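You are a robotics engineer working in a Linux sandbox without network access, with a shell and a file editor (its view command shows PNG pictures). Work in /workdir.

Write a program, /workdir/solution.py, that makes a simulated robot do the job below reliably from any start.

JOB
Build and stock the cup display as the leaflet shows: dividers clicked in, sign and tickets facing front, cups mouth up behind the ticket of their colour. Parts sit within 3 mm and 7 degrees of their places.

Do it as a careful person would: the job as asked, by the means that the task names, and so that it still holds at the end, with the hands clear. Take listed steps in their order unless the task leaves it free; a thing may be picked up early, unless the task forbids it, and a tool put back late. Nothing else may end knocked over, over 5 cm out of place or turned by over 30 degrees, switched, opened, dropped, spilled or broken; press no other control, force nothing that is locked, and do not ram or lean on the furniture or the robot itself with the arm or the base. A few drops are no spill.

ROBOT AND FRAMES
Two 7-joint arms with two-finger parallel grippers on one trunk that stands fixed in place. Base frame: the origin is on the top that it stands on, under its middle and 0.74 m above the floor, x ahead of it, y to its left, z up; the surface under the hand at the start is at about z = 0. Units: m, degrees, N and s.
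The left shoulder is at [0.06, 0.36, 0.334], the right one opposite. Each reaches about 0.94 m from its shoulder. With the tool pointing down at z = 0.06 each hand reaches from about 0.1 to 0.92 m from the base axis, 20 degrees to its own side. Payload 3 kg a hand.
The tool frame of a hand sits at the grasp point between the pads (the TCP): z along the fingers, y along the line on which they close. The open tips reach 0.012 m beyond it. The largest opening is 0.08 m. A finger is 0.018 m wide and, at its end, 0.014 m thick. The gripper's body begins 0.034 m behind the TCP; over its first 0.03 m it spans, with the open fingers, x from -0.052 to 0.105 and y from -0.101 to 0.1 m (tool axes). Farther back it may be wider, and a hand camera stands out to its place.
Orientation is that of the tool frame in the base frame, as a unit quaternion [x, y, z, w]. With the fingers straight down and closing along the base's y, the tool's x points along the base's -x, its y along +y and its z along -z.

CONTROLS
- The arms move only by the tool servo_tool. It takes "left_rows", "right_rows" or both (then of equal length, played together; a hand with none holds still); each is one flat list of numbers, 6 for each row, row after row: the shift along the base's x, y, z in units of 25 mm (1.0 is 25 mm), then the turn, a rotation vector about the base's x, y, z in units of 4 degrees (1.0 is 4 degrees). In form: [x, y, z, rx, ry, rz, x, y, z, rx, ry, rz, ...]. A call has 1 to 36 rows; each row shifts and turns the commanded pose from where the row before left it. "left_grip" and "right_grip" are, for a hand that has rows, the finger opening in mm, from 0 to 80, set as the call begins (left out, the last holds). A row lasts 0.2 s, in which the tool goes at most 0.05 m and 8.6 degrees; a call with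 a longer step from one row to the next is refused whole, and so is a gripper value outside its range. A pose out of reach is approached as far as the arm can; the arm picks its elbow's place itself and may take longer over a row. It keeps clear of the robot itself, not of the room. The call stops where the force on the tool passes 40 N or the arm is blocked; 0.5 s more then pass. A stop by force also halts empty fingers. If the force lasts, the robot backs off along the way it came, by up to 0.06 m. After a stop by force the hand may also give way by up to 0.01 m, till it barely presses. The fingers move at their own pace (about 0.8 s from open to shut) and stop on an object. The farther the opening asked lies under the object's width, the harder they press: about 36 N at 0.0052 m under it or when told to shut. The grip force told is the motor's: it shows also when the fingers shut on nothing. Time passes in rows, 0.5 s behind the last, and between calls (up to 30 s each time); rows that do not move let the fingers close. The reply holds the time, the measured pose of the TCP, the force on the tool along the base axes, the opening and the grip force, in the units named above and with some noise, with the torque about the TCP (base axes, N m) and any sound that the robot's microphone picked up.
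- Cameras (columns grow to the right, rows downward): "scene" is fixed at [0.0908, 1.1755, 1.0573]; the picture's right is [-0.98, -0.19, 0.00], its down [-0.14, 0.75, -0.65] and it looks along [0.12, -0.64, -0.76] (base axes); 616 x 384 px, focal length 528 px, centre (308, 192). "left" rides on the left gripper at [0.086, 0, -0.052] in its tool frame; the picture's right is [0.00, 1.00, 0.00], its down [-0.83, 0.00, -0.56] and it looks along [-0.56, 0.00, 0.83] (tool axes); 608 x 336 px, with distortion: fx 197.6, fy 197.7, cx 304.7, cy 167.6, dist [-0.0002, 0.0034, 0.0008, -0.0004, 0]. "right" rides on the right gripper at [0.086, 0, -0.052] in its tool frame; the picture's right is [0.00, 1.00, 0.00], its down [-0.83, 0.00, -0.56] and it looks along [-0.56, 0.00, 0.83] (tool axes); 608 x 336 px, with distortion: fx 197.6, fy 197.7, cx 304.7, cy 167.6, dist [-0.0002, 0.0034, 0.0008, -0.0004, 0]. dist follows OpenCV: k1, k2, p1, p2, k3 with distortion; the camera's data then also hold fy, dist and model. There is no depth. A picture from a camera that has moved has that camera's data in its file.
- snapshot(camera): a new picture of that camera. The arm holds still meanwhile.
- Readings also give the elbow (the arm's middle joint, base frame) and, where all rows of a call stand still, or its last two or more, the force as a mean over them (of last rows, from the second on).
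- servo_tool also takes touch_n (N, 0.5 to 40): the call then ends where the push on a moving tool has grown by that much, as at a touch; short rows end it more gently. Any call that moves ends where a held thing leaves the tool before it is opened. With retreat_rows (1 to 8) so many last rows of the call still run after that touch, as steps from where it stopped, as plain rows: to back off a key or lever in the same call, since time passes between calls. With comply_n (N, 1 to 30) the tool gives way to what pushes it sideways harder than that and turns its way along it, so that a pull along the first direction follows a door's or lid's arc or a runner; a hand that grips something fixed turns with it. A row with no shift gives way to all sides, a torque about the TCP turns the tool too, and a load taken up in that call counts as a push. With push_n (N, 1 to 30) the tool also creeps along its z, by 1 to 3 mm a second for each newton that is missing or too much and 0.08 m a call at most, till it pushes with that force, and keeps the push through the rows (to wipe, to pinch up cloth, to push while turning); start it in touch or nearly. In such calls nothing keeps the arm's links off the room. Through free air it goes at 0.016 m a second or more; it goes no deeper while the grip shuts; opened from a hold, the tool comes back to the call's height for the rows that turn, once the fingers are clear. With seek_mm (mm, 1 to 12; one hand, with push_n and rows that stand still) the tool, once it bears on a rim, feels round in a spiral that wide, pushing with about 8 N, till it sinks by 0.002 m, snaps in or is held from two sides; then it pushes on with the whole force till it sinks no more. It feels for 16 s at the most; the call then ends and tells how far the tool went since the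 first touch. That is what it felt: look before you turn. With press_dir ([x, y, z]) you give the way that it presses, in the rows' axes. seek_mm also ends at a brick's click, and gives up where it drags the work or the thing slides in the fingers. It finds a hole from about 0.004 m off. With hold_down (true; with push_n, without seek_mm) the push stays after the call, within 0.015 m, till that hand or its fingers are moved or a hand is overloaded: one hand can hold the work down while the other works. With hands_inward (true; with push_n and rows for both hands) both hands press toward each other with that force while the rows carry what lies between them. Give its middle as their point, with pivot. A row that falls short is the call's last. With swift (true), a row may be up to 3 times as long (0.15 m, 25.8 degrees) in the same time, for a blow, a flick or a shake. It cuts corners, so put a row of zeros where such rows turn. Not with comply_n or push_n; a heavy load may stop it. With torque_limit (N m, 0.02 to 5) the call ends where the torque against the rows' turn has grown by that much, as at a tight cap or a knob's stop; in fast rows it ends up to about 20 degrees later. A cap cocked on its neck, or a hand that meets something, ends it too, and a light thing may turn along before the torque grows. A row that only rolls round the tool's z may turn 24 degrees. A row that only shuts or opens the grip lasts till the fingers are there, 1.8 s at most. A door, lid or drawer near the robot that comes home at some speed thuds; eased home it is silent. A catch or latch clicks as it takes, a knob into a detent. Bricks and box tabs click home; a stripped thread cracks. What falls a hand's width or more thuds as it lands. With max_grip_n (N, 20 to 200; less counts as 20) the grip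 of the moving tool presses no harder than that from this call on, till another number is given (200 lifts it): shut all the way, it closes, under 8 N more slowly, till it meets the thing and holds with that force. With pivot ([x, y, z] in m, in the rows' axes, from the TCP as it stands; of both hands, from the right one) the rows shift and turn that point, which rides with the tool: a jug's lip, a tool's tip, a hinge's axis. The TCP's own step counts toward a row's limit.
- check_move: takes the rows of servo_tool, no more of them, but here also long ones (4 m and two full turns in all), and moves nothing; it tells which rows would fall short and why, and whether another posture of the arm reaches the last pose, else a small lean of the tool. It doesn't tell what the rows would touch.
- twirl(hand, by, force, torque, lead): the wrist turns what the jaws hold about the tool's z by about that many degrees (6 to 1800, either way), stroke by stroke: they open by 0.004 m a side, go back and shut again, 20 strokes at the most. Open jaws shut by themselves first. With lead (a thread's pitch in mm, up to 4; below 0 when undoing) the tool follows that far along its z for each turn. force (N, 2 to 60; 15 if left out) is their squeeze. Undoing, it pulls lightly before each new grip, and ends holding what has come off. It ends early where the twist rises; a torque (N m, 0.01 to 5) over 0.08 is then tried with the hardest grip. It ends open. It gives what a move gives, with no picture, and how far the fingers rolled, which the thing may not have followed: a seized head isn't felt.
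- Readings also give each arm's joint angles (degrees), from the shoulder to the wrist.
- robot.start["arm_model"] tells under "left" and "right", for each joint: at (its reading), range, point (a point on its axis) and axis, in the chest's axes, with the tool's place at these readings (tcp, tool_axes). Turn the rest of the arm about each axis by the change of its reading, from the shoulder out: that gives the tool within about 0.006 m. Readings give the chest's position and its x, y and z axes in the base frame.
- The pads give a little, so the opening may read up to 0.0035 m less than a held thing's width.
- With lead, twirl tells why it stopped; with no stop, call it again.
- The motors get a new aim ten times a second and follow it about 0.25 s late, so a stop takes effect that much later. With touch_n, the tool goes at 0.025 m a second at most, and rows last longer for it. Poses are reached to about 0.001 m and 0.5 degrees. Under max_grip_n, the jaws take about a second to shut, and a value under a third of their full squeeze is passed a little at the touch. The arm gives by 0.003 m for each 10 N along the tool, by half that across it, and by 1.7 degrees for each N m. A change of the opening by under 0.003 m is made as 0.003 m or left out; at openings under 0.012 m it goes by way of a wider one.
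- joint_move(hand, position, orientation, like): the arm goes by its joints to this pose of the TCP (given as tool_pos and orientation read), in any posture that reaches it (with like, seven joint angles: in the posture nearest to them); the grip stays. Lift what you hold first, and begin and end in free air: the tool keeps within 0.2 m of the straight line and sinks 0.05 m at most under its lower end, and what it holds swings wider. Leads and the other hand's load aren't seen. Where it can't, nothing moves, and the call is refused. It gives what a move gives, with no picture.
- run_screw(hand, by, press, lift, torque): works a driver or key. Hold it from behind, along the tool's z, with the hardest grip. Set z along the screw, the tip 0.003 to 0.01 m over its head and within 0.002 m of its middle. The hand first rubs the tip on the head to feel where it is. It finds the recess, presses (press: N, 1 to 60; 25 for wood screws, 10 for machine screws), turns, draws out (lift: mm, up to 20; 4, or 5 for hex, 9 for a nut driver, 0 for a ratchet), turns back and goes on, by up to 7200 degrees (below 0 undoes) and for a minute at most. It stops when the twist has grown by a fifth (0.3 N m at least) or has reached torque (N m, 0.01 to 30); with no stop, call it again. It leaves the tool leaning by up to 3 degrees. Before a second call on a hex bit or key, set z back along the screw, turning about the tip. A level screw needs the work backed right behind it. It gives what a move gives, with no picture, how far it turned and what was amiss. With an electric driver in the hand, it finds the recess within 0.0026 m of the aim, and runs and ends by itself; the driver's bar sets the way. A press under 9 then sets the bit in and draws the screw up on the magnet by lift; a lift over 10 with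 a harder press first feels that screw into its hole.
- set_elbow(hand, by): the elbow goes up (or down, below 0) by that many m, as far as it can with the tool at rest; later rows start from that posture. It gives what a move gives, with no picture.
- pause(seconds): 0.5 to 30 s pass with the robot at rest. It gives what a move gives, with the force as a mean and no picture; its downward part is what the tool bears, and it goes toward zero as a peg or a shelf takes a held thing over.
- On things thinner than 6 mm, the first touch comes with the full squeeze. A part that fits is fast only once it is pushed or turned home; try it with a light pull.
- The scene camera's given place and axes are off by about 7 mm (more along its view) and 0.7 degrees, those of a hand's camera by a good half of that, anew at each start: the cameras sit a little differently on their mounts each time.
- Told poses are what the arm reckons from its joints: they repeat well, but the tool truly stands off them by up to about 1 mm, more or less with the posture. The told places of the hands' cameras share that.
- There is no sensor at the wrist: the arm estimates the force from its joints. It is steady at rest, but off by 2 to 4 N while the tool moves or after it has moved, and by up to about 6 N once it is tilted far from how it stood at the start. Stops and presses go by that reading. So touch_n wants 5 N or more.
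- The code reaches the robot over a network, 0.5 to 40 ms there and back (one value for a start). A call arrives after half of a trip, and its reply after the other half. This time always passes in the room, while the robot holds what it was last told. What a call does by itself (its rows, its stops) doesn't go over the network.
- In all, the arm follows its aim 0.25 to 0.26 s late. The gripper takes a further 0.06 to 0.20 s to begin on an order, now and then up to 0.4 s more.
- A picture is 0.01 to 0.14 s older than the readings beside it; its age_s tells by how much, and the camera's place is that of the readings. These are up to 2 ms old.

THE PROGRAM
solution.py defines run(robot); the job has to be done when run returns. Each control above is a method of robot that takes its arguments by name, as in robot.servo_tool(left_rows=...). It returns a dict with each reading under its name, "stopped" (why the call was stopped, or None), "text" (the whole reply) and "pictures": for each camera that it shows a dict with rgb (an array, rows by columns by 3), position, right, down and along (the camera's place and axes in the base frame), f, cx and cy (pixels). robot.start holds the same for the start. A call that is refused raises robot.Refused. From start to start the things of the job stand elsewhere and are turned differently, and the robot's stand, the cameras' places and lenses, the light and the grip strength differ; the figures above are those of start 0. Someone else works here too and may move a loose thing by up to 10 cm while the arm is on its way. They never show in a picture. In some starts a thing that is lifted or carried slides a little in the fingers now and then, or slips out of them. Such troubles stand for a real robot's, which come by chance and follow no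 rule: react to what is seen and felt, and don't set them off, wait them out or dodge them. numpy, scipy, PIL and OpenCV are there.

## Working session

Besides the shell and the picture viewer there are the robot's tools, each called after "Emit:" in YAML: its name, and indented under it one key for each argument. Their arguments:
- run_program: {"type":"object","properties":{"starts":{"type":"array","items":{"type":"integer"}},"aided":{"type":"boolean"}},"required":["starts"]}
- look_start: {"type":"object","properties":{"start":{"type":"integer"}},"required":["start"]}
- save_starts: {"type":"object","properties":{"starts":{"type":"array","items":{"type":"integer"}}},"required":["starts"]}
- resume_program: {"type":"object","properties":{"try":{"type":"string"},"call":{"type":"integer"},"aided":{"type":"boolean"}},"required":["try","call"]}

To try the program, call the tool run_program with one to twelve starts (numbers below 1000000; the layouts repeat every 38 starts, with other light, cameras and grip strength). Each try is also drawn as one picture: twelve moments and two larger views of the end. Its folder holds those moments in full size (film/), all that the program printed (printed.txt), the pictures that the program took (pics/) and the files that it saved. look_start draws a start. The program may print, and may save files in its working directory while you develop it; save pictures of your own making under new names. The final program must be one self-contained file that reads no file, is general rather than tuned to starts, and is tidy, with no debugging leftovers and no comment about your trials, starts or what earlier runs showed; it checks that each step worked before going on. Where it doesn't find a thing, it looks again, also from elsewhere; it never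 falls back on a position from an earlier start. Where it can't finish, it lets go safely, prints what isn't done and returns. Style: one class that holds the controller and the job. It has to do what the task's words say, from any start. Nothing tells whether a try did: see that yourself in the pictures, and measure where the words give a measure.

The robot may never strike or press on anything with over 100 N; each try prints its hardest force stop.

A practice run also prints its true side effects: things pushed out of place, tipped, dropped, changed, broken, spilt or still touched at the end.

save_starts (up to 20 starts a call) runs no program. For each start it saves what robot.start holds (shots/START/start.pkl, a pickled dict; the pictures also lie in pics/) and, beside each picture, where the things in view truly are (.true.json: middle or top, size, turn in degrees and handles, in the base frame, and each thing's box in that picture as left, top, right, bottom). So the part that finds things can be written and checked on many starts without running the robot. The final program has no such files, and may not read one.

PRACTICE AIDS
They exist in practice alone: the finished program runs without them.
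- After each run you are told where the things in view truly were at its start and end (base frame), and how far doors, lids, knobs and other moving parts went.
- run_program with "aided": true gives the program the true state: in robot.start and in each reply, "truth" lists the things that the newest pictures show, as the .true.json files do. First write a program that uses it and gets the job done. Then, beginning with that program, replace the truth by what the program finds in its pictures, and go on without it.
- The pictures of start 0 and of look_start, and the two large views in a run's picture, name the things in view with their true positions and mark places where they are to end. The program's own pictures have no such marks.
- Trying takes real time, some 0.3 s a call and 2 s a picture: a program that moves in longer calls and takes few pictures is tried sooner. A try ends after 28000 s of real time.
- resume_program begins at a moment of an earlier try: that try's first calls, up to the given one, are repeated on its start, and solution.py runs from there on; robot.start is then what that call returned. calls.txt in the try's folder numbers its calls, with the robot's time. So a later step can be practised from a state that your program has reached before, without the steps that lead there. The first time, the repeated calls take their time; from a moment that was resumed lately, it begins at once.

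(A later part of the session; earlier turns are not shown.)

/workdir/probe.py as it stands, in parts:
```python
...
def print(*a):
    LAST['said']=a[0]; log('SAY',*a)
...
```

Emit:
run_program:
  starts: [132,133,134,135,136,137,139,141,146,153,155,164]
  aided: true

```text
start 132: the program ran to its end; ended at 939 s after 616 calls; force stops 0; side effects: none; picture: runs/064_start132/film.png
truly, at the start (base frame, m): front stop middle [0.136, 0.144, 0.03], turned -74.0 degrees; red price ticket middle [0.108, 0.066, 0.023], turned -74.0 degrees; small red cup middle [0.35, 0.061, 0.03], turned -93.0 degrees; small red cup middle [0.45, -0.069, 0.03], turned -90.0 degrees; front stop middle [0.154, 0.079, 0.03], turned -74.0 degrees; yellow price ticket middle [0.126, 0.0, 0.023], turned -74.0 degrees; small yellow cup middle [0.26, -0.047, 0.03], turned -103.0 degrees; small yellow cup middle [0.463, 0.196, 0.03], turned 100.0 degrees; front stop middle [0.172, 0.013, 0.03], turned -74.0 degrees; small green cup middle [0.35, 0.148, 0.03], turned -40.0 degrees; small green cup middle [0.492, 0.037, 0.03], turned -50.0 degrees; header sign middle [0.501, 0.466, 0.08], turned -93.0 degrees; lane divider middle [0.261, 0.502, 0.023], turned -74.0 degrees; lane divider middle [0.349, 0.553, 0.023], turned -87.0 degrees; lane divider middle [0.145, 0.586, 0.023], turned -64.0 degrees; lane divider middle [0.408, 0.657, 0.023], turned -109.0 degrees
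truly, at the end (base frame, m): front stop middle [0.226, 0.329, 0.031], turned -90.0 degrees; red price ticket middle [0.204, 0.399, 0.024], turned -90.0 degrees; small red cup middle [0.337, 0.4, 0.036], turned -63.0 degrees; small red cup middle [0.267, 0.4, 0.036], turned 150.0 degrees; front stop middle [0.226, 0.259, 0.031], turned -90.0 degrees; yellow price ticket middle [0.204, 0.329, 0.024], turned -90.0 degrees; small yellow cup middle [0.267, 0.33, 0.036], turned 137.0 degrees; small yellow cup middle [0.337, 0.33, 0.036], turned -20.0 degrees; front stop middle [0.226, 0.4, 0.031], turned -90.0 degrees; green price ticket middle [0.204, 0.259, 0.024], turned -90.0 degrees; small green cup middle [0.267, 0.261, 0.036], turned -160.0 degrees; small green cup middle [0.336, 0.26, 0.036], turned -168.0 degrees; header sign middle [0.381, 0.33, 0.081], turned -90.0 degrees; lane divider middle [0.302, 0.295, 0.029], turned -90.0 degrees; lane divider middle [0.302, 0.225, 0.029], turned -90.0 degrees; lane divider middle [0.302, 0.435, 0.029], turned -90.0 degrees

start 133: the program ran to its end; ended at 1171 s after 763 calls; force stops 0; side effects: none; picture: runs/064_start133/film.png
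truly, at the start (base frame, m): front stop middle [0.248, -0.078, 0.03], turned -118.0 degrees; small red cup middle [0.356, -0.142, 0.03], turned -94.0 degrees; small red cup middle [0.451, -0.233, 0.03], turned -133.0 degrees; front stop middle [0.216, -0.138, 0.03], turned -118.0 degrees; small yellow cup middle [0.354, -0.232, 0.03], turned -74.0 degrees; small yellow cup middle [0.448, 0.009, 0.03], turned -95.0 degrees; green price ticket middle [0.206, -0.056, 0.023], turned -118.0 degrees; small green cup middle [0.35, -0.052, 0.03], turned -40.0 degrees; small green cup middle [0.448, -0.112, 0.03], turned -84.0 degrees; header sign middle [0.442, 0.426, 0.08], turned -81.0 degrees; lane divider middle [0.221, 0.325, 0.004], turned 87.0 degrees; lane divider middle [0.268, 0.372, 0.023], turned -91.0 degrees; lane divider middle [0.256, 0.416, 0.023], turned -96.0 degrees; lane divider middle [0.213, 0.483, 0.023], turned -99.0 degrees; cup display leaflet middle [0.616, 0.07, 0.133], turned -86.0 degrees; lantern post middle [0.441, -0.378, 0.079], turned 90.0 degrees
truly, at the end (base frame, m): front stop middle [0.226, 0.2, 0.031], turned -90.0 degrees; red price ticket middle [0.205, 0.2, 0.024], turned -90.0 degrees; small red cup middle [0.267, 0.201, 0.036], turned 146.0 degrees; small red cup middle [0.337, 0.201, 0.036], turned 107.0 degrees; front stop middle [0.226, 0.13, 0.031], turned -90.0 degrees; yellow price ticket middle [0.204, 0.13, 0.024], turned -90.0 degrees; small yellow cup middle [0.267, 0.131, 0.036], turned -105.0 degrees; small yellow cup middle [0.338, 0.131, 0.036], turned 143.0 degrees; front stop middle [0.226, 0.06, 0.031], turned -90.0 degrees; green price ticket middle [0.204, 0.06, 0.024], turned -90.0 degrees; small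 green cup middle [0.267, 0.061, 0.036], turned -161.0 degrees; small green cup middle [0.337, 0.059, 0.036], turned 159.0 degrees; header sign middle [0.382, 0.129, 0.081], turned -90.0 degrees; lane divider middle [0.302, 0.235, 0.029], turned -90.0 degrees; lane divider middle [0.302, 0.025, 0.029], turned -90.0 degrees; lane divider middle [0.302, 0.095, 0.029], turned -90.0 degrees

start 134: the program ran to its end; ended at 948 s after 608 calls; force stops 0; side effects: none; picture: runs/064_start134/film.png
truly, at the start (base frame, m): front stop middle [0.249, 0.074, 0.03], turned -125.0 degrees; red price ticket middle [0.171, 0.046, 0.023], turned -125.0 degrees; small red cup middle [0.356, 0.058, 0.03], turned -88.0 degrees; small red cup middle [0.537, 0.019, 0.03], turned -103.0 degrees; front stop middle [0.21, 0.019, 0.03], turned -125.0 degrees; yellow price ticket middle [0.132, -0.009, 0.023], turned -125.0 degrees; small yellow cup middle [0.449, 0.17, 0.03], turned -85.0 degrees; front stop middle [0.171, -0.037, 0.03], turned -125.0 degrees; green price ticket middle [0.21, 0.102, 0.023], turned -125.0 degrees; small green cup middle [0.35, 0.148, 0.03], turned -40.0 degrees; small green cup middle [0.56, 0.127, 0.03], turned -56.0 degrees; header sign middle [0.448, 0.555, 0.08], turned -93.0 degrees; lane divider middle [0.218, 0.5, 0.023], turned -80.0 degrees; lane divider middle [0.241, 0.555, 0.023], turned -99.0 degrees; lane divider middle [0.259, 0.619, 0.023], turned -90.0 degrees; lane divider middle [0.307, 0.701, 0.023], turned -61.0 degrees
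truly, at the end (base frame, m): front stop middle [0.226, 0.33, 0.031], turned -90.0 degrees; red price ticket middle [0.204, 0.4, 0.024], turned -90.0 degrees; small red cup middle [0.267, 0.4, 0.036], turned 153.0 degrees; small red cup middle [0.337, 0.401, 0.036], turned -164.0 degrees; front stop middle [0.226, 0.26, 0.031], turned -90.0 degrees; yellow price ticket middle [0.204, 0.33, 0.024], turned -90.0 degrees; small yellow cup middle [0.267, 0.33, 0.036], turned 160.0 degrees; small yellow cup middle [0.337, 0.33, 0.036], turned 155.0 degrees; front stop middle [0.226, 0.4, 0.031], turned -90.0 degrees; green price ticket middle [0.204, 0.26, 0.024], turned -90.0 degrees; small green cup middle [0.268, 0.26, 0.036], turned -161.0 degrees; small green cup middle [0.337, 0.259, 0.036], turned -175.0 degrees; header sign middle [0.381, 0.33, 0.081], turned -90.0 degrees; lane divider middle [0.302, 0.435, 0.029], turned -90.0 degrees; lane divider middle [0.302, 0.365, 0.029], turned -90.0 degrees; lane divider middle [0.302, 0.295, 0.029], turned -90.0 degrees

start 135: the program ran to its end; ended at 984 s after 631 calls; force stops 0; side effects: none; picture: runs/064_start135/film.png
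truly, at the start (base frame, m): front stop middle [0.211, 0.003, 0.03], turned -108.0 degrees; red price ticket middle [0.144, -0.046, 0.023], turned -108.0 degrees; small red cup middle [0.35, -0.04, 0.03], turned -90.0 degrees; small red cup middle [0.551, -0.081, 0.03], turned -83.0 degrees; front stop middle [0.19, -0.061, 0.03], turned -108.0 degrees; yellow price ticket middle [0.123, -0.111, 0.023], turned -108.0 degrees; small yellow cup middle [0.305, -0.116, 0.03], turned -95.0 degrees; small yellow cup middle [0.444, 0.119, 0.03], turned -85.0 degrees; front stop middle [0.168, -0.126, 0.03], turned -108.0 degrees; green price ticket middle [0.166, 0.018, 0.023], turned -108.0 degrees; small green cup middle [0.35, 0.048, 0.03], turned -40.0 degrees; small green cup middle [0.444, -0.057, 0.03], turned -91.0 degrees; header sign middle [0.431, 0.539, 0.08], turned -107.0 degrees; lane divider middle [0.264, 0.404, 0.023], turned -109.0 degrees; lane divider middle [0.214, 0.455, 0.023], turned -89.0 degrees; lane divider middle [0.278, 0.509, 0.023], turned -92.0 degrees
truly, at the end (base frame, m): front stop middle [0.226, 0.3, 0.031], turned -90.0 degrees; red price ticket middle [0.204, 0.3, 0.024], turned -90.0 degrees; small red cup middle [0.267, 0.301, 0.036], turned 150.0 degrees; small red cup middle [0.337, 0.3, 0.036], turned 157.0 degrees; front stop middle [0.226, 0.16, 0.031], turned -90.0 degrees; yellow price ticket middle [0.204, 0.23, 0.024], turned -90.0 degrees; small yellow cup middle [0.267, 0.231, 0.036], turned 143.0 degrees; small yellow cup middle [0.337, 0.23, 0.036], turned 156.0 degrees; front stop middle [0.226, 0.23, 0.031], turned -90.0 degrees; green price ticket middle [0.203, 0.16, 0.024], turned -90.0 degrees; small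 green cup middle [0.267, 0.16, 0.036], turned -161.0 degrees; small green cup middle [0.337, 0.161, 0.036], turned 149.0 degrees; header sign middle [0.381, 0.23, 0.081], turned -90.0 degrees; lane divider middle [0.302, 0.125, 0.029], turned -90.0 degrees; lane divider middle [0.302, 0.265, 0.029], turned -90.0 degrees; lane divider middle [0.302, 0.195, 0.029], turned -90.0 degrees

start 136: the program ran to its end; ended at 907 s after 593 calls; force stops 0; side effects: none; picture: runs/064_start136/film.png
truly, at the start (base frame, m): front stop middle [0.168, 0.112, 0.03], turned -75.0 degrees; red price ticket middle [0.139, 0.034, 0.023], turned -75.0 degrees; small red cup middle [0.343, 0.056, 0.03], turned -93.0 degrees; small red cup middle [0.554, 0.093, 0.03], turned -172.0 degrees; front stop middle [0.185, 0.046, 0.03], turned -75.0 degrees; yellow price ticket middle [0.157, -0.032, 0.023], turned -75.0 degrees; small yellow cup middle [0.403, -0.027, 0.03], turned -8.0 degrees; small yellow cup middle [0.455, 0.171, 0.03], turned -89.0 degrees; front stop middle [0.203, -0.019, 0.03], turned -75.0 degrees; green price ticket middle [0.121, 0.099, 0.023], turned -75.0 degrees; small green cup middle [0.357, 0.145, 0.03], turned -41.0 degrees; small green cup middle [0.448, 0.057, 0.03], turned -4.0 degrees; header sign middle [0.438, 0.634, 0.08], turned -80.0 degrees; lane divider middle [0.284, 0.497, 0.023], turned -82.0 degrees; lane divider middle [0.287, 0.555, 0.023], turned -87.0 degrees; lane divider middle [0.198, 0.618, 0.023], turned -96.0 degrees
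truly, at the end (base frame, m): front stop middle [0.226, 0.329, 0.031], turned -90.0 degrees; red price ticket middle [0.204, 0.399, 0.024], turned -90.0 degrees; small red cup middle [0.267, 0.4, 0.036], turned 147.0 degrees; small red cup middle [0.336, 0.4, 0.036], turned -81.0 degrees; front stop middle [0.226, 0.26, 0.031], turned -90.0 degrees; yellow price ticket middle [0.204, 0.329, 0.024], turned -90.0 degrees; small yellow cup middle [0.267, 0.331, 0.036], turned -129.0 degrees; small yellow cup middle [0.338, 0.33, 0.036], turned 120.0 degrees; front stop middle [0.226, 0.4, 0.031], turned -90.0 degrees; green price ticket middle [0.204, 0.259, 0.024], turned -90.0 degrees; small green cup middle [0.267, 0.261, 0.036], turned -161.0 degrees; small green cup middle [0.337, 0.261, 0.036], turned -124.0 degrees; header sign middle [0.381, 0.33, 0.081], turned -90.0 degrees; lane divider middle [0.302, 0.435, 0.029], turned -90.0 degrees; lane divider middle [0.302, 0.295, 0.029], turned -90.0 degrees; lane divider middle [0.302, 0.365, 0.029], turned -90.0 degrees

start 137: the program ran to its end; ended at 1327 s after 898 calls; force stops 0; side effects: none; picture: runs/064_start137/film.png
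truly, at the start (base frame, m): front stop middle [0.159, 0.141, 0.03], turned -66.0 degrees; red price ticket middle [0.143, 0.059, 0.023], turned -66.0 degrees; small red cup middle [0.338, 0.062, 0.03], turned -91.0 degrees; small red cup middle [0.455, -0.035, 0.03], turned -113.0 degrees; front stop middle [0.186, 0.079, 0.03], turned -66.0 degrees; yellow price ticket middle [0.17, -0.003, 0.023], turned -66.0 degrees; small yellow cup middle [0.316, -0.033, 0.03], turned -68.0 degrees; small yellow cup middle [0.496, 0.254, 0.03], turned -92.0 degrees; front stop middle [0.214, 0.017, 0.03], turned -66.0 degrees; green price ticket middle [0.115, 0.122, 0.023], turned -66.0 degrees; small green cup middle [0.35, 0.148, 0.03], turned -40.0 degrees; small green cup middle [0.459, 0.16, 0.03], turned 75.0 degrees; header sign middle [0.47, 0.508, 0.08], turned -89.0 degrees; lane divider middle [0.201, 0.497, 0.023], turned -84.0 degrees; lane divider middle [0.324, 0.557, 0.023], turned -96.0 degrees; lane divider middle [0.323, 0.606, 0.023], turned -100.0 degrees
truly, at the end (base frame, m): front stop middle [0.225, 0.33, 0.031], turned -91.0 degrees; red price ticket middle [0.203, 0.4, 0.024], turned -91.0 degrees; small red cup middle [0.267, 0.4, 0.036], turned 149.0 degrees; small red cup middle [0.337, 0.4, 0.036], turned -52.0 degrees; front stop middle [0.224, 0.26, 0.031], turned -91.0 degrees; yellow price ticket middle [0.203, 0.33, 0.024], turned -91.0 degrees; small yellow cup middle [0.267, 0.331, 0.036], turned 171.0 degrees; small yellow cup middle [0.336, 0.33, 0.036], turned 117.0 degrees; front stop middle [0.226, 0.4, 0.031], turned -91.0 degrees; green price ticket middle [0.202, 0.26, 0.024], turned -91.0 degrees; small green cup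 middle [0.336, 0.26, 0.036], turned -163.0 degrees; small green cup middle [0.266, 0.26, 0.036], turned -45.0 degrees; header sign middle [0.383, 0.328, 0.081], turned -91.0 degrees; lane divider middle [0.302, 0.434, 0.029], turned -90.0 degrees; lane divider middle [0.301, 0.364, 0.029], turned -91.0 degrees; lane divider middle [0.3, 0.294, 0.029], turned -91.0 degrees

start 139: the program ran to its end; ended at 1874 s after 1406 calls; force stops 0; side effects: none; picture: runs/064_start139/film.png
truly, at the start (base frame, m): front stop middle [0.203, 0.227, 0.03], turned -94.0 degrees; red price ticket middle [0.149, 0.163, 0.023], turned -94.0 degrees; small red cup middle [0.334, 0.16, 0.03], turned -84.0 degrees; small red cup middle [0.45, 0.056, 0.03], turned -113.0 degrees; front stop middle [0.197, 0.16, 0.03], turned -94.0 degrees; yellow price ticket middle [0.144, 0.095, 0.023], turned -94.0 degrees; small yellow cup middle [0.346, 0.082, 0.03], turned -86.0 degrees; small yellow cup middle [0.483, 0.275, 0.03], turned -98.0 degrees; front stop middle [0.192, 0.092, 0.03], turned -94.0 degrees; green price ticket middle [0.155, 0.231, 0.023], turned -94.0 degrees; small green cup middle [0.35, 0.248, 0.03], turned -40.0 degrees; small green cup middle [0.477, 0.181, 0.03], turned -71.0 degrees; header sign middle [0.414, 0.741, 0.08], turned -87.0 degrees; lane divider middle [0.218, 0.616, 0.023], turned -82.0 degrees; lane divider middle [0.299, 0.661, 0.023], turned -90.0 degrees; lane divider middle [0.253, 0.696, 0.023], turned -88.0 degrees
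truly, at the end (base frame, m): front stop middle [0.226, 0.36, 0.031], turned -90.0 degrees; red price ticket middle [0.204, 0.5, 0.024], turned -90.0 degrees; small red cup middle [0.337, 0.5, 0.036], turned -22.0 degrees; small red cup middle [0.267, 0.499, 0.036], turned -172.0 degrees; front stop middle [0.225, 0.5, 0.031], turned -90.0 degrees; yellow price ticket middle [0.203, 0.43, 0.024], turned -90.0 degrees; small yellow cup middle [0.337, 0.43, 0.036], turned -27.0 degrees; small yellow cup middle [0.267, 0.431, 0.036], turned -11.0 degrees; front stop middle [0.226, 0.431, 0.031], turned -90.0 degrees; green price ticket middle [0.204, 0.36, 0.024], turned -89.0 degrees; small green cup middle [0.267, 0.36, 0.036], turned -161.0 degrees; small green cup middle [0.337, 0.361, 0.036], turned 168.0 degrees; header sign middle [0.336, 0.763, 0.012], turned -87.0 degrees; lane divider middle [0.302, 0.395, 0.029], turned -90.0 degrees; lane divider middle [0.301, 0.465, 0.029], turned -90.0 degrees; lane divider middle [0.302, 0.325, 0.029], turned -90.0 degrees

start 141: the program ran to its end; ended at 971 s after 661 calls; force stops 1, the hardest at 40 N; side effects: none; picture: runs/064_start141/film.png
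truly, at the start (base frame, m): front stop middle [0.265, -0.287, 0.03], turned -102.0 degrees; red price ticket middle [0.203, -0.344, 0.023], turned -102.0 degrees; small red cup middle [0.35, -0.34, 0.03], turned -90.0 degrees; small red cup middle [0.514, -0.437, 0.03], turned -99.0 degrees; front stop middle [0.25, -0.354, 0.03], turned -102.0 degrees; yellow price ticket middle [0.189, -0.41, 0.023], turned -102.0 degrees; small yellow cup middle [0.353, -0.475, 0.03], turned -51.0 degrees; small yellow cup middle [0.442, -0.252, 0.03], turned -90.0 degrees; front stop middle [0.236, -0.42, 0.03], turned -102.0 degrees; green price ticket middle [0.218, -0.277, 0.023], turned -102.0 degrees; small green cup middle [0.35, -0.252, 0.03], turned -40.0 degrees; small green cup middle [0.442, -0.34, 0.03], turned -65.0 degrees; header sign middle [0.396, 0.222, 0.08], turned -90.0 degrees; lane divider middle [0.184, 0.174, 0.023], turned -88.0 degrees; cup display leaflet middle [0.633, -0.14, 0.133], turned -102.0 degrees; lantern post middle [0.441, -0.578, 0.079], turned 90.0 degrees
truly, at the end (base frame, m): front stop middle [0.226, 0.0, 0.031], turned -90.0 degrees; red price ticket middle [0.204, 0.0, 0.024], turned -90.0 degrees; small red cup middle [0.267, 0.0, 0.036], turned 150.0 degrees; small red cup middle [0.337, 0.001, 0.036], turned 138.0 degrees; front stop middle [0.226, -0.069, 0.031], turned -90.0 degrees; yellow price ticket middle [0.204, -0.07, 0.024], turned -90.0 degrees; small yellow cup middle [0.337, -0.072, 0.036], turned -82.0 degrees; small yellow cup middle [0.267, -0.07, 0.036], turned 150.0 degrees; front stop middle [0.226, -0.139, 0.031], turned -90.0 degrees; green price ticket middle [0.204, -0.14, 0.024], turned -90.0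 degrees; small green cup middle [0.266, -0.14, 0.036], turned -161.0 degrees; small green cup middle [0.337, -0.139, 0.036], turned -158.0 degrees; header sign middle [0.381, -0.07, 0.081], turned -90.0 degrees; lane divider middle [0.302, -0.035, 0.029], turned -90.0 degrees; lane divider middle [0.301, -0.175, 0.029], turned -90.0 degrees; lane divider middle [0.302, -0.105, 0.029], turned -90.0 degrees

start 146: the program ran to its end; ended at 1049 s after 678 calls; force stops 0; side effects: none; picture: runs/064_start146/film.png
truly, at the start (base frame, m): front stop middle [0.156, 0.069, 0.03], turned -89.0 degrees; red price ticket middle [0.109, 0.0, 0.023], turned -89.0 degrees; small red cup middle [0.311, -0.041, 0.03], turned -83.0 degrees; small red cup middle [0.455, -0.15, 0.03], turned -146.0 degrees; front stop middle [0.157, 0.001, 0.03], turned -89.0 degrees; yellow price ticket middle [0.111, -0.068, 0.023], turned -89.0 degrees; small yellow cup middle [0.354, -0.169, 0.03], turned -85.0 degrees; small yellow cup middle [0.466, 0.091, 0.03], turned -81.0 degrees; front stop middle [0.159, -0.067, 0.03], turned -89.0 degrees; green price ticket middle [0.108, 0.068, 0.023], turned -89.0 degrees; small green cup middle [0.35, 0.048, 0.03], turned -40.0 degrees; small green cup middle [0.444, -0.006, 0.03], turned -69.0 degrees; header sign middle [0.455, 0.491, 0.08], turned -97.0 degrees; lane divider middle [0.251, 0.406, 0.023], turned -84.0 degrees; lane divider middle [0.216, 0.449, 0.023], turned -97.0 degrees; lane divider middle [0.294, 0.516, 0.004], turned 84.0 degrees
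truly, at the end (base frame, m): front stop middle [0.225, 0.23, 0.031], turned -90.0 degrees; red price ticket middle [0.203, 0.3, 0.024], turned -90.0 degrees; small red cup middle [0.336, 0.3, 0.036], turned 159.0 degrees; small red cup middle [0.267, 0.3, 0.036], turned 94.0 degrees; front stop middle [0.226, 0.3, 0.031], turned -90.0 degrees; yellow price ticket middle [0.203, 0.23, 0.024], turned -90.0 degrees; small yellow cup middle [0.267, 0.23, 0.036], turned 158.0 degrees; small yellow cup middle [0.337, 0.23, 0.036], turned 161.0 degrees; front stop middle [0.225, 0.16, 0.031], turned -90.0 degrees; green price ticket middle [0.203, 0.161, 0.024], turned -90.0 degrees; small green cup middle [0.267, 0.161, 0.036], turned -160.0 degrees; small green cup middle [0.338, 0.161, 0.036], turned 168.0 degrees; header sign middle [0.381, 0.23, 0.081], turned -90.0 degrees; lane divider middle [0.301, 0.125, 0.029], turned -90.0 degrees; lane divider middle [0.301, 0.265, 0.029], turned -90.0 degrees; lane divider middle [0.302, 0.335, 0.029], turned -90.0 degrees

start 153: the program ran to its end; ended at 1807 s after 1448 calls; force stops 0; side effects: none; picture: runs/064_start153/film.png
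truly, at the start (base frame, m): front stop middle [0.159, 0.107, 0.03], turned -58.0 degrees; small red cup middle [0.35, 0.06, 0.03], turned -90.0 degrees; small red cup middle [0.554, 0.011, 0.03], turned -121.0 degrees; front stop middle [0.196, 0.049, 0.03], turned -58.0 degrees; yellow price ticket middle [0.191, -0.034, 0.023], turned -58.0 degrees; small yellow cup middle [0.317, -0.059, 0.03], turned -81.0 degrees; small yellow cup middle [0.448, 0.215, 0.03], turned -93.0 degrees; front stop middle [0.232, -0.008, 0.03], turned -58.0 degrees; small green cup middle [0.35, 0.148, 0.03], turned -40.0 degrees; small green cup middle [0.512, 0.116, 0.03], turned -55.0 degrees; header sign middle [0.429, 0.627, 0.08], turned -78.0 degrees; lane divider middle [0.222, 0.487, 0.023], turned -90.0 degrees; lane divider middle [0.288, 0.541, 0.023], turned -89.0 degrees; lane divider middle [0.266, 0.6, 0.004], turned 86.0 degrees; lane divider middle [0.214, 0.66, 0.023], turned -82.0 degrees; cup display leaflet middle [0.613, 0.427, 0.133], turned -93.0 degrees
truly, at the end (base frame, m): front stop middle [0.226, 0.329, 0.031], turned -90.0 degrees; red price ticket middle [0.204, 0.399, 0.024], turned -90.0 degrees; small red cup middle [0.267, 0.4, 0.036], turned 150.0 degrees; small red cup middle [0.337, 0.401, 0.036], turned -153.0 degrees; front stop middle [0.226, 0.259, 0.031], turned -90.0 degrees; yellow price ticket middle [0.204, 0.329, 0.024], turned -90.0 degrees; small yellow cup middle [0.267, 0.329, 0.036], turned 161.0 degrees; small yellow cup middle [0.337, 0.331, 0.036], turned 146.0 degrees; front stop middle [0.226, 0.399, 0.031], turned -90.0 degrees; green price ticket middle [0.204, 0.259, 0.024], turned -90.0 degrees; small green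 cup middle [0.267, 0.261, 0.036], turned -161.0 degrees; small green cup middle [0.337, 0.26, 0.036], turned -174.0 degrees; header sign middle [0.449, 0.292, 0.022], turned -91.0 degrees; lane divider middle [0.302, 0.365, 0.029], turned -90.0 degrees; lane divider middle [0.302, 0.295, 0.029], turned -90.0 degrees; lane divider middle [0.302, 0.435, 0.029], turned -90.0 degrees

start 155: the program ran to its end; ended at 1076 s after 685 calls; force stops 1, the hardest at 40 N; side effects: none; picture: runs/064_start155/film.png
truly, at the start (base frame, m): front stop middle [0.215, -0.101, 0.03], turned -127.0 degrees; red price ticket middle [0.136, -0.127, 0.023], turned -127.0 degrees; small red cup middle [0.35, -0.14, 0.03], turned -90.0 degrees; small red cup middle [0.521, -0.243, 0.03], turned -93.0 degrees; front stop middle [0.174, -0.156, 0.03], turned -127.0 degrees; yellow price ticket middle [0.095, -0.182, 0.023], turned -127.0 degrees; small yellow cup middle [0.302, -0.263, 0.03], turned -83.0 degrees; small yellow cup middle [0.452, -0.024, 0.03], turned -112.0 degrees; front stop middle [0.134, -0.211, 0.03], turned -127.0 degrees; green price ticket middle [0.176, -0.073, 0.023], turned -127.0 degrees; small green cup middle [0.348, -0.052, 0.03], turned -43.0 degrees; small green cup middle [0.446, -0.13, 0.03], turned -92.0 degrees; header sign middle [0.454, 0.43, 0.08], turned -74.0 degrees; lane divider middle [0.262, 0.294, 0.004], turned -88.0 degrees; lane divider middle [0.275, 0.359, 0.023], turned -90.0 degrees; lane divider middle [0.298, 0.389, 0.023], turned -92.0 degrees
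truly, at the end (base frame, m): front stop middle [0.226, 0.2, 0.031], turned -90.0 degrees; red price ticket middle [0.204, 0.2, 0.024], turned -90.0 degrees; small red cup middle [0.268, 0.201, 0.036], turned 150.0 degrees; small red cup middle [0.337, 0.2, 0.036], turned 150.0 degrees; front stop middle [0.226, 0.131, 0.031], turned -90.0 degrees; yellow price ticket middle [0.204, 0.13, 0.024], turned -90.0 degrees; small yellow cup middle [0.337, 0.13, 0.036], turned 159.0 degrees; small yellow cup middle [0.267, 0.13, 0.036], turned 130.0 degrees; front stop middle [0.225, 0.06, 0.031], turned -90.0 degrees; green price ticket middle [0.203, 0.06, 0.024], turned -90.0 degrees; small green cup middle [0.267, 0.061, 0.036], turned -164.0 degrees; small green cup middle [0.338, 0.06, 0.036], turned 149.0 degrees; header sign middle [0.381, 0.129, 0.081], turned -90.0 degrees; lane divider middle [0.302, 0.235, 0.029], turned -90.0 degrees; lane divider middle [0.302, 0.095, 0.029], turned -90.0 degrees; lane divider middle [0.301, 0.025, 0.029], turned -90.0 degrees

start 164: the program ran to its end; ended at 964 s after 652 calls; force stops 0; side effects: none; picture: runs/064_start164/film.png
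truly, at the start (base frame, m): front stop middle [0.246, -0.172, 0.03], turned -95.0 degrees; red price ticket middle [0.192, -0.235, 0.023], turned -95.0 degrees; small red cup middle [0.314, -0.24, 0.03], turned -93.0 degrees; small red cup middle [0.458, -0.336, 0.03], turned -138.0 degrees; front stop middle [0.239, -0.239, 0.03], turned -95.0 degrees; yellow price ticket middle [0.185, -0.303, 0.023], turned -95.0 degrees; small yellow cup middle [0.361, -0.33, 0.03], turned -72.0 degrees; small yellow cup middle [0.451, -0.099, 0.03], turned -88.0 degrees; front stop middle [0.233, -0.307, 0.03], turned -95.0 degrees; green price ticket middle [0.198, -0.167, 0.023], turned -95.0 degrees; small green cup middle [0.337, -0.15, 0.03], turned -38.0 degrees; small green cup middle [0.436, -0.225, 0.03], turned -86.0 degrees; header sign middle [0.426, 0.321, 0.08], turned -101.0 degrees; lane divider middle [0.258, 0.202, 0.023], turned -65.0 degrees; lane divider middle [0.275, 0.258, 0.023], turned -90.0 degrees; lane divider middle [0.292, 0.297, 0.004], turned -85.0 degrees
truly, at the end (base frame, m): front stop middle [0.226, 0.1, 0.031], turned -90.0 degrees; red price ticket middle [0.204, 0.1, 0.024], turned -90.0 degrees; small red cup middle [0.267, 0.101, 0.036], turned 145.0 degrees; small red cup middle [0.337, 0.1, 0.036], turned 103.0 degrees; front stop middle [0.226, 0.03, 0.031], turned -90.0 degrees; yellow price ticket middle [0.204, 0.03, 0.024], turned -90.0 degrees; small yellow cup middle [0.337, 0.031, 0.036], turned 168.0 degrees; small yellow cup middle [0.267, 0.03, 0.036], turned 151.0 degrees; front stop middle [0.226, -0.04, 0.031], turned -90.0 degrees; green price ticket middle [0.204, -0.04, 0.024], turned -90.0 degrees; small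 green cup middle [0.267, -0.039, 0.036], turned -160.0 degrees; small green cup middle [0.337, -0.04, 0.036], turned 155.0 degrees; header sign middle [0.381, 0.03, 0.081], turned -90.0 degrees; lane divider middle [0.303, -0.075, 0.029], turned -90.0 degrees; lane divider middle [0.303, -0.005, 0.029], turned -90.0 degrees; lane divider middle [0.303, 0.065, 0.029], turned -90.0 degrees
```

```bash
cd /workdir; for s in 139 153; do echo == $s; sed -n '/^\[.*sign/,$p' runs/064_start$s/log.txt | cut -c1-230 | head -22; done; for s in 132 133 134 135 136 137 139 141 146 153 155 164; do echo "-- $s"; grep -E "SAY|BAD|CRASH|TRAY|SWEEP|40 N|SLID" runs/064_start$s/log.txt | cut -c1-110 | uniq -c | head -12; done
```

```text
== 139
[1275s 1895r] sign  [414.  741.8] l w4 lean0 at[70,0,60] op20 to [382.5 430. ] side1 c1.2
  seen sign [0.2,0.6,0.0] y-0 t2 share 0.81
  ! l [408.6 810.3 220.4] e [0. 0. 0.] [0. 0. 0.] F [ 0 -2  0] w 0.0 stopped in row 2 (left hand): the held thing left the tool; the commanded pose is now the measured one 
SAY Setback: a sign slipped out of the left hand.
  RECOVER 1291s Setback: a sign slipped out of the left hand. stopped in row 2 (left hand): the held thing left the tool; the commanded pose is now the  [('l', array([408.6, 810.3, 220.4]), np.float64(0.0))]
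      far sign 3 [415. 740.] []
    truth sign None [336. 763.  12.] (-87.0, 98) off 1000 now 1000
    missing ['sign']
SAY Setback: no way to bring a sign to its place.
  RECOVER 1365s Setback: no way to bring a sign to its place.  [('r', array([471.1, -98.7, 291.6]), np.float64(79.8))]
      far sign 3 [415. 740.] []
    truth sign None [336. 763.  12.] (-87.0, 98) off 1000 now 1000
    missing ['sign']
SAY Setback: no way to bring a sign to its place.
  RECOVER 1447s Setback: no way to bring a sign to its place.  [('r', array([ 471.4, -103.7,  291.2]), np.float64(79.8))]
      far sign 3 [415. 740.] []
    truth sign None [336. 763.  12.] (-87.0, 98) off 1000 now 1000
    missing ['sign']
SAY Setback: no way to bring a sign to its place.
  RECOVER 1529s Setback: no way to bring a sign to its place.  [('r', array([ 471.7, -104.2,  291.1]), np.float64(79.8))]
      far sign 3 [415. 740.] []
    truth sign None [336. 763.  12.] (-87.0, 98) off 1000 now 1000
== 153
[1015s 1581r] sign  [430.1 628. ] l w4 lean0 at[-70,0,60] op20 to [382.8 330.2] side-1 c1.5
  seen sign [0.2,1.9,0.1] y-0 t2 share 0.96
    feel True [3.9 0.  0.9] [(0.5, 6)]
    feel False [-3.5  0.3  4.2] []
    along True [3.7 0.1 4.1]
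    feel True [ 3.3  2.2 10.8] [(0.0, 2)]
  placed sign [-0.2,3.8,0.0] y-0 t4 fit [-0.5  4.1 -0.1] share 0.06 False BAD
[1069s 1653r] sign  [378.7 329.7] r w4 lean0 at[-70,0,60] op20 to [382.8 330.2] side-1 c0.8
  seen sign [0.9,-0.3,0.1] y0 t4 share 0.81
SAY Setback: a sign slipped out of the right hand.
  RECOVER 1087s Setback: a sign slipped out of the right hand. stopped (right hand): the held thing left the tool; the commanded pose is now the measured [('r', array([374.5, 258.8, 221.3]), np.float64(0.0))]
      far sign 3 [378. 329.] [([442, 249, 80], 2, 0.31)]
      close sign 3 [442. 249.] [([458, 270, 99], 0, 0.33)]
      close sign 3 [443. 294.] [([458, 286, 97], 1, 0.29)]
      close sign 3 [443. 358.] [([459, 341, 99], 1, 0.31)]
      close sign 3 [447. 328.] [([467, 294, 80], 0, 0.3)]
    truth sign None [449. 292.  22.] (-91.0, 88) off 1000 now 1000
    missing ['sign']
SAY Setback: no way to bring a sign to its place.
  RECOVER 1210s Setback: no way to bring a sign to its place.  [('r', array([474.7, -89.4, 291.2]), np.float64(79.9))]
      far sign 3 [378. 329.] [([442, 249, 80], 2, 0.31)]
      close sign 3 [442. 249.] [([464, 284, 80], 0, 0.31)]
-- 132
      1 SAY The display is built and stocked.
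-- 133
      1   placed sign [-1.0,3.1,0.0] y0 t3 fit [-0.3  3.3 -0. ] share 0.12 False BAD
      1 SAY Setback: the sign jams in its slot.
      1 SAY The display is built and stocked.
-- 134
      1 SAY The display is built and stocked.
-- 135
      1     SLID -17.3
      1     SLID -10.9
      1 SAY The display is built and stocked.
-- 136
      1 SAY The display is built and stocked.
-- 137
      2 SAY Setback: the ticket jams in its slot.
      1 SAY Setback: a cup does not show where it was.
      1   placed sign [-1.9,3.1,0.0] y-1 t1 fit [-1.7  2.1 -0. ] share 0.11 False BAD
      1 SAY Setback: the sign jams in its slot.
      1 SAY The display is built and stocked.
-- 139
      1 SAY Setback: a divider slipped out of the left hand.
      1 SAY Setback: a stop slipped out of the right hand.
      1     SLID -3.8
      1   placed cup [7.2,0.0,0.0] y0 t0 fit [6.6 0.4 0. ] share 0.89 False BAD
      1 SAY Setback: the right hand missed a cup.
      1 SAY Setback: a sign slipped out of the left hand.
      7 SAY Setback: no way to bring a sign to its place.
      1 SAY Not done: sign.
-- 141
      1 SAY Setback: a cup does not show where it was.
      1 SAY The display is built and stocked.
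-- 146
      1   placed cup [-2.9,-0.7,0.0] y0 t0 fit [-3.1 -1.3  0. ] share 0.89 False BAD
      1   placed sign [-1.2,5.1,0.0] y-0 t3 fit [-1.3  4.9 -0.2] share 0.11 False BAD
      1 SAY The display is built and stocked.
-- 153
      1   placed divider [0.9,-0.4,3.0] y-0 t3 fit [0. 0. 0.] share 0.87 True BAD
      1 SAY Setback: a divider slipped out of the left hand.
      1     SLID -2.0
      1   placed sign [-0.2,3.8,0.0] y-0 t4 fit [-0.5  4.1 -0.1] share 0.06 False BAD
      1 SAY Setback: a sign slipped out of the right hand.
      6 SAY Setback: no way to bring a sign to its place.
      1 SAY Not done: sign.
-- 155
      1 SAY Setback: a cup slipped out of the left hand.
      1 SAY The display is built and stocked.
-- 164
      1 SAY The display is built and stocked.
```

```bash
cd /workdir; for f in runs/062*/log.txt runs/064*/log.txt; do echo "$(basename $(dirname $f)|cut -c10-) $(sed -n '/^\[.*sign/,$p' $f | grep -E "^\[|feel|along|placed|jams|seen sign" | sed 's/^\[[^]]*\] sign *\[[^]]*\]/\n   /; s/  */ /g; s/w4 //; s/op20 to \[[^]]*\]//; s/share.*//; s/feel //; s/True/T/; s/False/F/; s/\[(.*//; s/\[\]//; s/ c[0-9.]*$//; s/SAY Setback: the//' | tr '\n' ' ' | sed 's/  */ /g; s/ \([lr] lean\)/\n    \1/g')"; done | cut -c1-260
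```

```text
120 
    l lean0 at[70,0,60] side1
    l lean0 at[70,0,60] side1 seen sign [0.3,0.8,-0.0] y0 t1 T [ 5. -0.1 0.6] F [-3.1 0.2 4.3] along F [4.2 0.3 4.7] T [ 5.1 1.8 10.6] placed sign [1.1,2.1,0.0] y0 t1 fit [ 0.7 1.1 -0. ] end 1059.4 1492 placed 17 
121 
    r lean0 at[-70,0,60] side-1 seen sign [-0.2,0.6,0.0] y-0 t2 F [4.1 0.3 1. ] F [-3.5 0.2 5.3] along T [ 3.7 -0.1 4.2] T [ 3. 1.9 12.1] placed sign [-0.1,1.8,0.0] y0 t1 fit [-0.1 1.7 -0. ] end 1035.8 1524 placed 17 
122 
    l lean0 at[70,0,60] side1 seen sign [-0.4,1.2,0.1] y-0 t2 T [ 4.4 -0.2 0.8] F [-2.9 -0.2 4.5] along T [2.7 0.7 4.7] T [ 2.3 2. 11.5] placed sign [0.3,1.5,0.0] y-0 t1 fit [ 0.4 1.6 -0. ] end 1017.2 1610 placed 17 
123 
    r lean12 at[-70,0,60] side-1 seen sign [0.2,0.2,0.0] y-0 t2 F [ 4.7 -0.1 1. ] F [-3.4 -0.5 4.3] along T [ 2.5 -0.8 4.2] T [ 2.9 1.6 12.3] placed sign [-0.3,1.9,0.0] y-0 t1 fit [-0.5 1.4 -0. ] end 932.9 1382 placed 17 
124 
    l lean0 at[70,0,60] side1 seen sign [-0.6,2.2,0.1] y0 t2 T [ 4.4 -0.2 1.1] F [-3. 0.1 4.7] along T [2.2 0.3 4.2] T [ 2.2 1.7 11. ] placed sign [-0.3,2.4,0.0] y-0 t2 fit [ 0.5 1.8 -0. ] end 1324.8 1986 placed 16 
125 
    l lean0 at[-70,0,60] side-1 seen sign [-0.1,1.7,0.1] y-0 t2 T [ 4.7 -0.2 0.5] F [-3.7 1. 4.7] along F [1.9 0.8 4.6] T [ 2.7 2.1 11. ] placed sign [-0.2,1.8,0.0] y-0 t1 fit [-0.5 1.2 -0. ] end 1012.8 1455 placed 17 
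126 
    r lean0 at[-70,0,60] side-1 seen sign [-1.1,0.2,0.0] y-0 t2 T [4. 0.2 1.1] F [-2.8 -0.1 4.1] along F [2.6 0.1 4.3] T [ 4.1 1.7 10.8] placed sign [-0.2,2.2,0.0] y-0 t1 fit [0.1 1.2 0. ] end 1634.8 2260 placed 16 
127 
    r lean0 at[70,0,60] side1 seen sign [1.2,0.3,0.0] y-0 t2 F [ 4.9 -0.6 1.1] F [-2.8 -0.7 4.9] along T [ 1.6 -0.2 4.6] T [ 1.4 1.1 12.4] placed sign [0.9,1.8,0.0] y-0 t2 fit [ 0.4 1.7 -0. ] end 889.3 1307 placed 17 
128 
    l lean0 at[-70,0,60] side-1 seen sign [-1.2,0.7,0.0] y-0 t2 T [ 3.9 -0.5 1.2] F [-4.6 0.4 4.4] along F [0.7 0.1 5. ] T [ 1.7 1.8 11.1] placed sign [-0.3,1.8,0.0] y0 t1 fit [-0.5 1.2 -0. ] end 963.4 1413 placed 17 
129 
    l lean0 at[70,0,60] side1 seen sign [0.4,1.0,0.0] y0 t2 T [ 4.1 -0.3 0.8] F [-3.4 -0.1 4.3] along F [0.4 0.2 4.5] T [ 1.3 2. 11.7] placed sign [0.8,1.9,0.0] y-0 t1 fit [ 0.5 1.7 -0. ] end 1012.8 1518 placed 17 
130 
    l lean0 at[-70,0,60] side-1 seen sign [0.3,-0.4,-0.0] y0 t2 T [4.6 0.3 0.6] F [-3.8 0.8 4.6] along T [2.8 0.4 4.4] T [1.6 2.8 6.8] F [ 1.7 2.8 10.9] placed sign [-0.7,2.0,0.0] y-0 t1 fit [ 0.1 1.6 -0. ] end 971.2 1468 placed 17 
131 
    l lean0 at[-70,0,60] side-1 seen sign [0.1,-0.1,-0.0] y0 t2 F [ 3.8 -0.6 1.3] F [-4.3 0.2 4.3] along T [3.5 0.1 5.1] T [ 3.3 2.6 12.3] placed sign [-0.4,1.5,0.0] y-0 t1 fit [ 0.1 2.2 -0. ] end 1075.7 1602 placed 17 
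132 
    l lean0 at[-70,0,60] side-1 seen sign [0.1,1.3,0.0] y-0 t2 T [4.3 1.1 1. ] F [-4.4 -0.2 4.3] along F [ 1.1 -0.6 4.8] T [ 1.8 1.3 11.7] placed sign [0.2,2.0,0.0] y0 t1 fit [-0.2 1.4 -0. ] end 939.0 1502 placed 17 
133 
    l lean0 at[-70,0,60] side-1 seen sign [-0.1,1.3,0.0] y-0 t2 T [ 4.6 -0.2 1.1] F [-3.5 0.4 4.8] along F [ 1. -0.2 5. ] T [ 1.5 1.8 11.3] placed sign [-1.0,3.1,0.0] y0 t3 fit [-0.3 3.3 -0. ]
    r lean0 at[70,0,60] side1 seen sign [0.2,0.4,0.1] y0 t3 F [4.3 0. 1. ] F [-3.1 -0.5 4.4] along F [ 0.3 -1.1 5. ] T [1.3 2.2 2.1] sign jams in its slot. RECOVER 1037s Setback: the sign jams in its slot. T [ 4.4 -0.1 0.9] F [-3.7 -0.4 4.1] along F [ 2.8 -0.6
    r lean0 at[-70,0,60] side-1 seen sign [-0.4,0.0,0.7] y0 t5 F [3.3 0.1 1.7] F [-3.5 -0.4 4.7] along F [ 1. -0.2 4.8] T [ 1.5 1.3 13.3] placed sign [-1.0,1.1,0.0] y0 t1 fit [-0.4 1.1 -0. ] end 1171.4 1798 placed 17 
134 
    l lean0 at[-70,0,60] side-1 seen sign [0.2,1.3,0.0] y-0 t2 T [4.1 0.4 0.9] F [-2.7 0.3 4. ] along T [3.3 0.1 4.3] T [ 3.4 2. 11. ] placed sign [-0.2,1.9,0.0] y-0 t2 fit [-1. 1.9 -0. ] end 948.2 1520 placed 17 
135 
    l lean0 at[-70,0,60] side-1 seen sign [-0.0,0.0,-0.0] y-0 t2 F [ 4.5 -0.7 0.6] F [-3.2 0.1 5.2] along F [ 0.7 -0.1 5.2] T [ 1.4 2. 11.7] placed sign [-0.6,1.3,0.0] y-0 t1 fit [-0.1 1.7 -0. ] end 984.0 1510 placed 17 
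136 
    l lean0 at[-70,0,60] side-1 seen sign [-0.5,1.0,0.0] y0 t2 T [4.5 0.3 1.2] F [-4.1 0. 4.3] along T [ 3.4 -0.6 3.6] T [ 2.9 1.1 10.7] placed sign [-0.3,1.7,0.0] y-0 t1 fit [-0.2 1.3 -0. ] end 906.9 1459 placed 17 
137 
    l lean0 at[-70,0,60] side-1 seen sign [-0.2,1.1,0.0] y0 t2 F [ 4.4 -0.4 1.6] T [-3.5 -0.6 1.5] F [-4.2 2.6 4.3] along F [1.5 2.6 4.8] T [ 1.5 3.7 13.1] placed sign [-1.9,3.1,0.0] y-1 t1 fit [-1.7 2.1 -0. ]
    r lean0 at[-70,0,60] side-1 seen sign [0.1,1.4,0.0] y-0 t1 F [4.5 0.5 1.5] T [-2.6 -0.1 1.5] F [-3.6 1.4 4. ] along T [1.9 1.4 4. ] T [0.9 3.7 1.3] sign jams in its slot. RECOVER 1195s Setback: the sign jams in its slot. T [3.9 0.6 1.4] F [-3.2 -0.1 4.3] a
    r lean12 at[-70,0,60] side-1 seen sign [0.0,0.5,1.0] y-0 t2 F [4.8 0.2 1.8] F [-2.7 0.7 5. ] along F [2.1 0.6 4.6] T [ 2.7 1.5 13.4] placed sign [-1.9,0.1,0.0] y-1 t1 fit [-1.8 -0.9 0. ] end 1326.7 1949 placed 17 
139 
    l lean0 at[70,0,60] side1 seen sign [0.2,0.6,0.0] y-0 t2 end 1874.0 2587 placed 16 
141 
    r lean0 at[70,0,60] side1 seen sign [-0.5,1.7,0.1] y0 t2 T [5.1 0.2 1.4] F [-4.3 0.3 4.1] along T [ 3. -0.1 4.2] T [ 2.2 2.5 11.3] placed sign [-0.5,2.2,0.0] y-0 t2 fit [ 0.4 2.2 -0. ] end 971.5 1522 placed 17 
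146 
    l lean0 at[-70,0,60] side-1 seen sign [-0.6,0.6,0.0] y0 t2 T [4.4 0. 1. ] F [-4.3 0.8 4.2] along F [1.2 0.9 4.6] T [ 2. 1.6 11.4] placed sign [-1.2,5.1,0.0] y-0 t3 fit [-1.3 4.9 -0.2]
    r lean0 at[70,0,60] side1 seen sign [-0.3,0.8,0.2] y0 t3 F [ 4.6 -0.4 1. ] F [-3.7 -0.4 5.2] along T [ 3.3 -0.3 5. ] T [ 3.7 2. 11.8] placed sign [-0.2,2.1,0.0] y-0 t1 fit [-0.2 2.3 -0. ] end 1049.1 1606 placed 17 
153 
    l lean0 at[-70,0,60] side-1 seen sign [0.2,1.9,0.1] y-0 t2 T [3.9 0. 0.9] F [-3.5 0.3 4.2] along T [3.7 0.1 4.1] T [ 3.3 2.2 10.8] placed sign [-0.2,3.8,0.0] y-0 t4 fit [-0.5 4.1 -0.1]
    r lean0 at[-70,0,60] side-1 seen sign [0.9,-0.3,0.1] y0 t4 end 1806.8 2522 placed 16 
155 
    l lean0 at[-70,0,60] side-1 seen sign [-0.4,0.8,0.0] y-0 t2 F [ 4.3 -0.4 1.2] F [-3.7 -0. 5. ] along T [4.5 0.3 4.6] T [ 4.5 2.4 11.8] placed sign [-1.2,2.2,0.0] y-0 t2 fit [-0.7 2.2 -0. ] end 1075.7 1650 placed 17 
164 
    r lean0 at[-70,0,60] side-1 seen sign [0.6,0.3,0.0] y-0 t2 T [ 4.1 -0.1 1. ] F [-2.9 0. 4.2] along F [ 1.1 -0.6 4.3] T [ 1.6 2.2 11.6] placed sign [-0.3,1.8,0.0] y-0 t1 fit [-0.3 1.1 0. ] end 964.0 1505 placed 17 
```

```bash
cd /workdir; for f in runs/062*/log.txt runs/064*/log.txt runs/036*/log.txt; do awk -v f=$(basename $(dirname $f)) '/^\[/{p=$0} /RECOVER.*slipped out/{sub(/^\[[^]]*\] /,"",p); q=$0; sub(/.*\[\(/,"",q); print f, substr(p,1,34), "|", substr(q,1,40)}' $f; done | sed 's/  */ /g' | cut -c1-110; python3 - <<'EOF'
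import cv2,numpy as np,glob
ims=[cv2.imread(sorted(glob.glob(f'/workdir/runs/064_start{s}/film/*.png'))[-1]) for s in (139,153)]
print([i.shape for i in ims]); cv2.imwrite('/workdir/tmp/m.png',np.hstack(ims))
EOF
```

```text
062_start121 divider [228.1 375.4] r w4 lean12 | 'r', array([212. , 377.9, 107.4]), np.fl
062_start122 divider [231. 769.1] l w4 lean24 | 'l', array([255.5, 774.1, 107.4]), np.fl
062_start130 ticket red [151.4 25.1] r w52 lea | 'r', array([153.3, 27.4, 100.6]), np.fl
062_start131 ticket green [ 84.1 -73.5] l w5 le | 'l', array([130.3, -67.6, 110.8]), np.fl
064_start139 divider [184.4 806.6] l w46 lean9 | 'l', array([186. , 806.1, 83.2]), np.fl
064_start139 stop [197.7 159.7] r w52 lean15 a | 'r', array([193.2, 159.4, 113.8]), np.fl
064_start139 sign [414. 741.8] l w4 lean0 at[ | 'l', array([408.6, 810.3, 220.4]), np.fl
064_start153 divider [301.6 510.1] l w4 lean36 | 'l', array([301.6, 535.8, 107.1]), np.fl
064_start153 sign [378.7 329.7] r w4 lean0 at[ | 'r', array([374.5, 258.8, 221.3]), np.fl
064_start155 cup red [ 520.2 -242.1] l w3 lean8 | 'l', array([ 513.8, -217.2, 132.5]), np
[(400, 640, 3), (400, 640, 3)]
```

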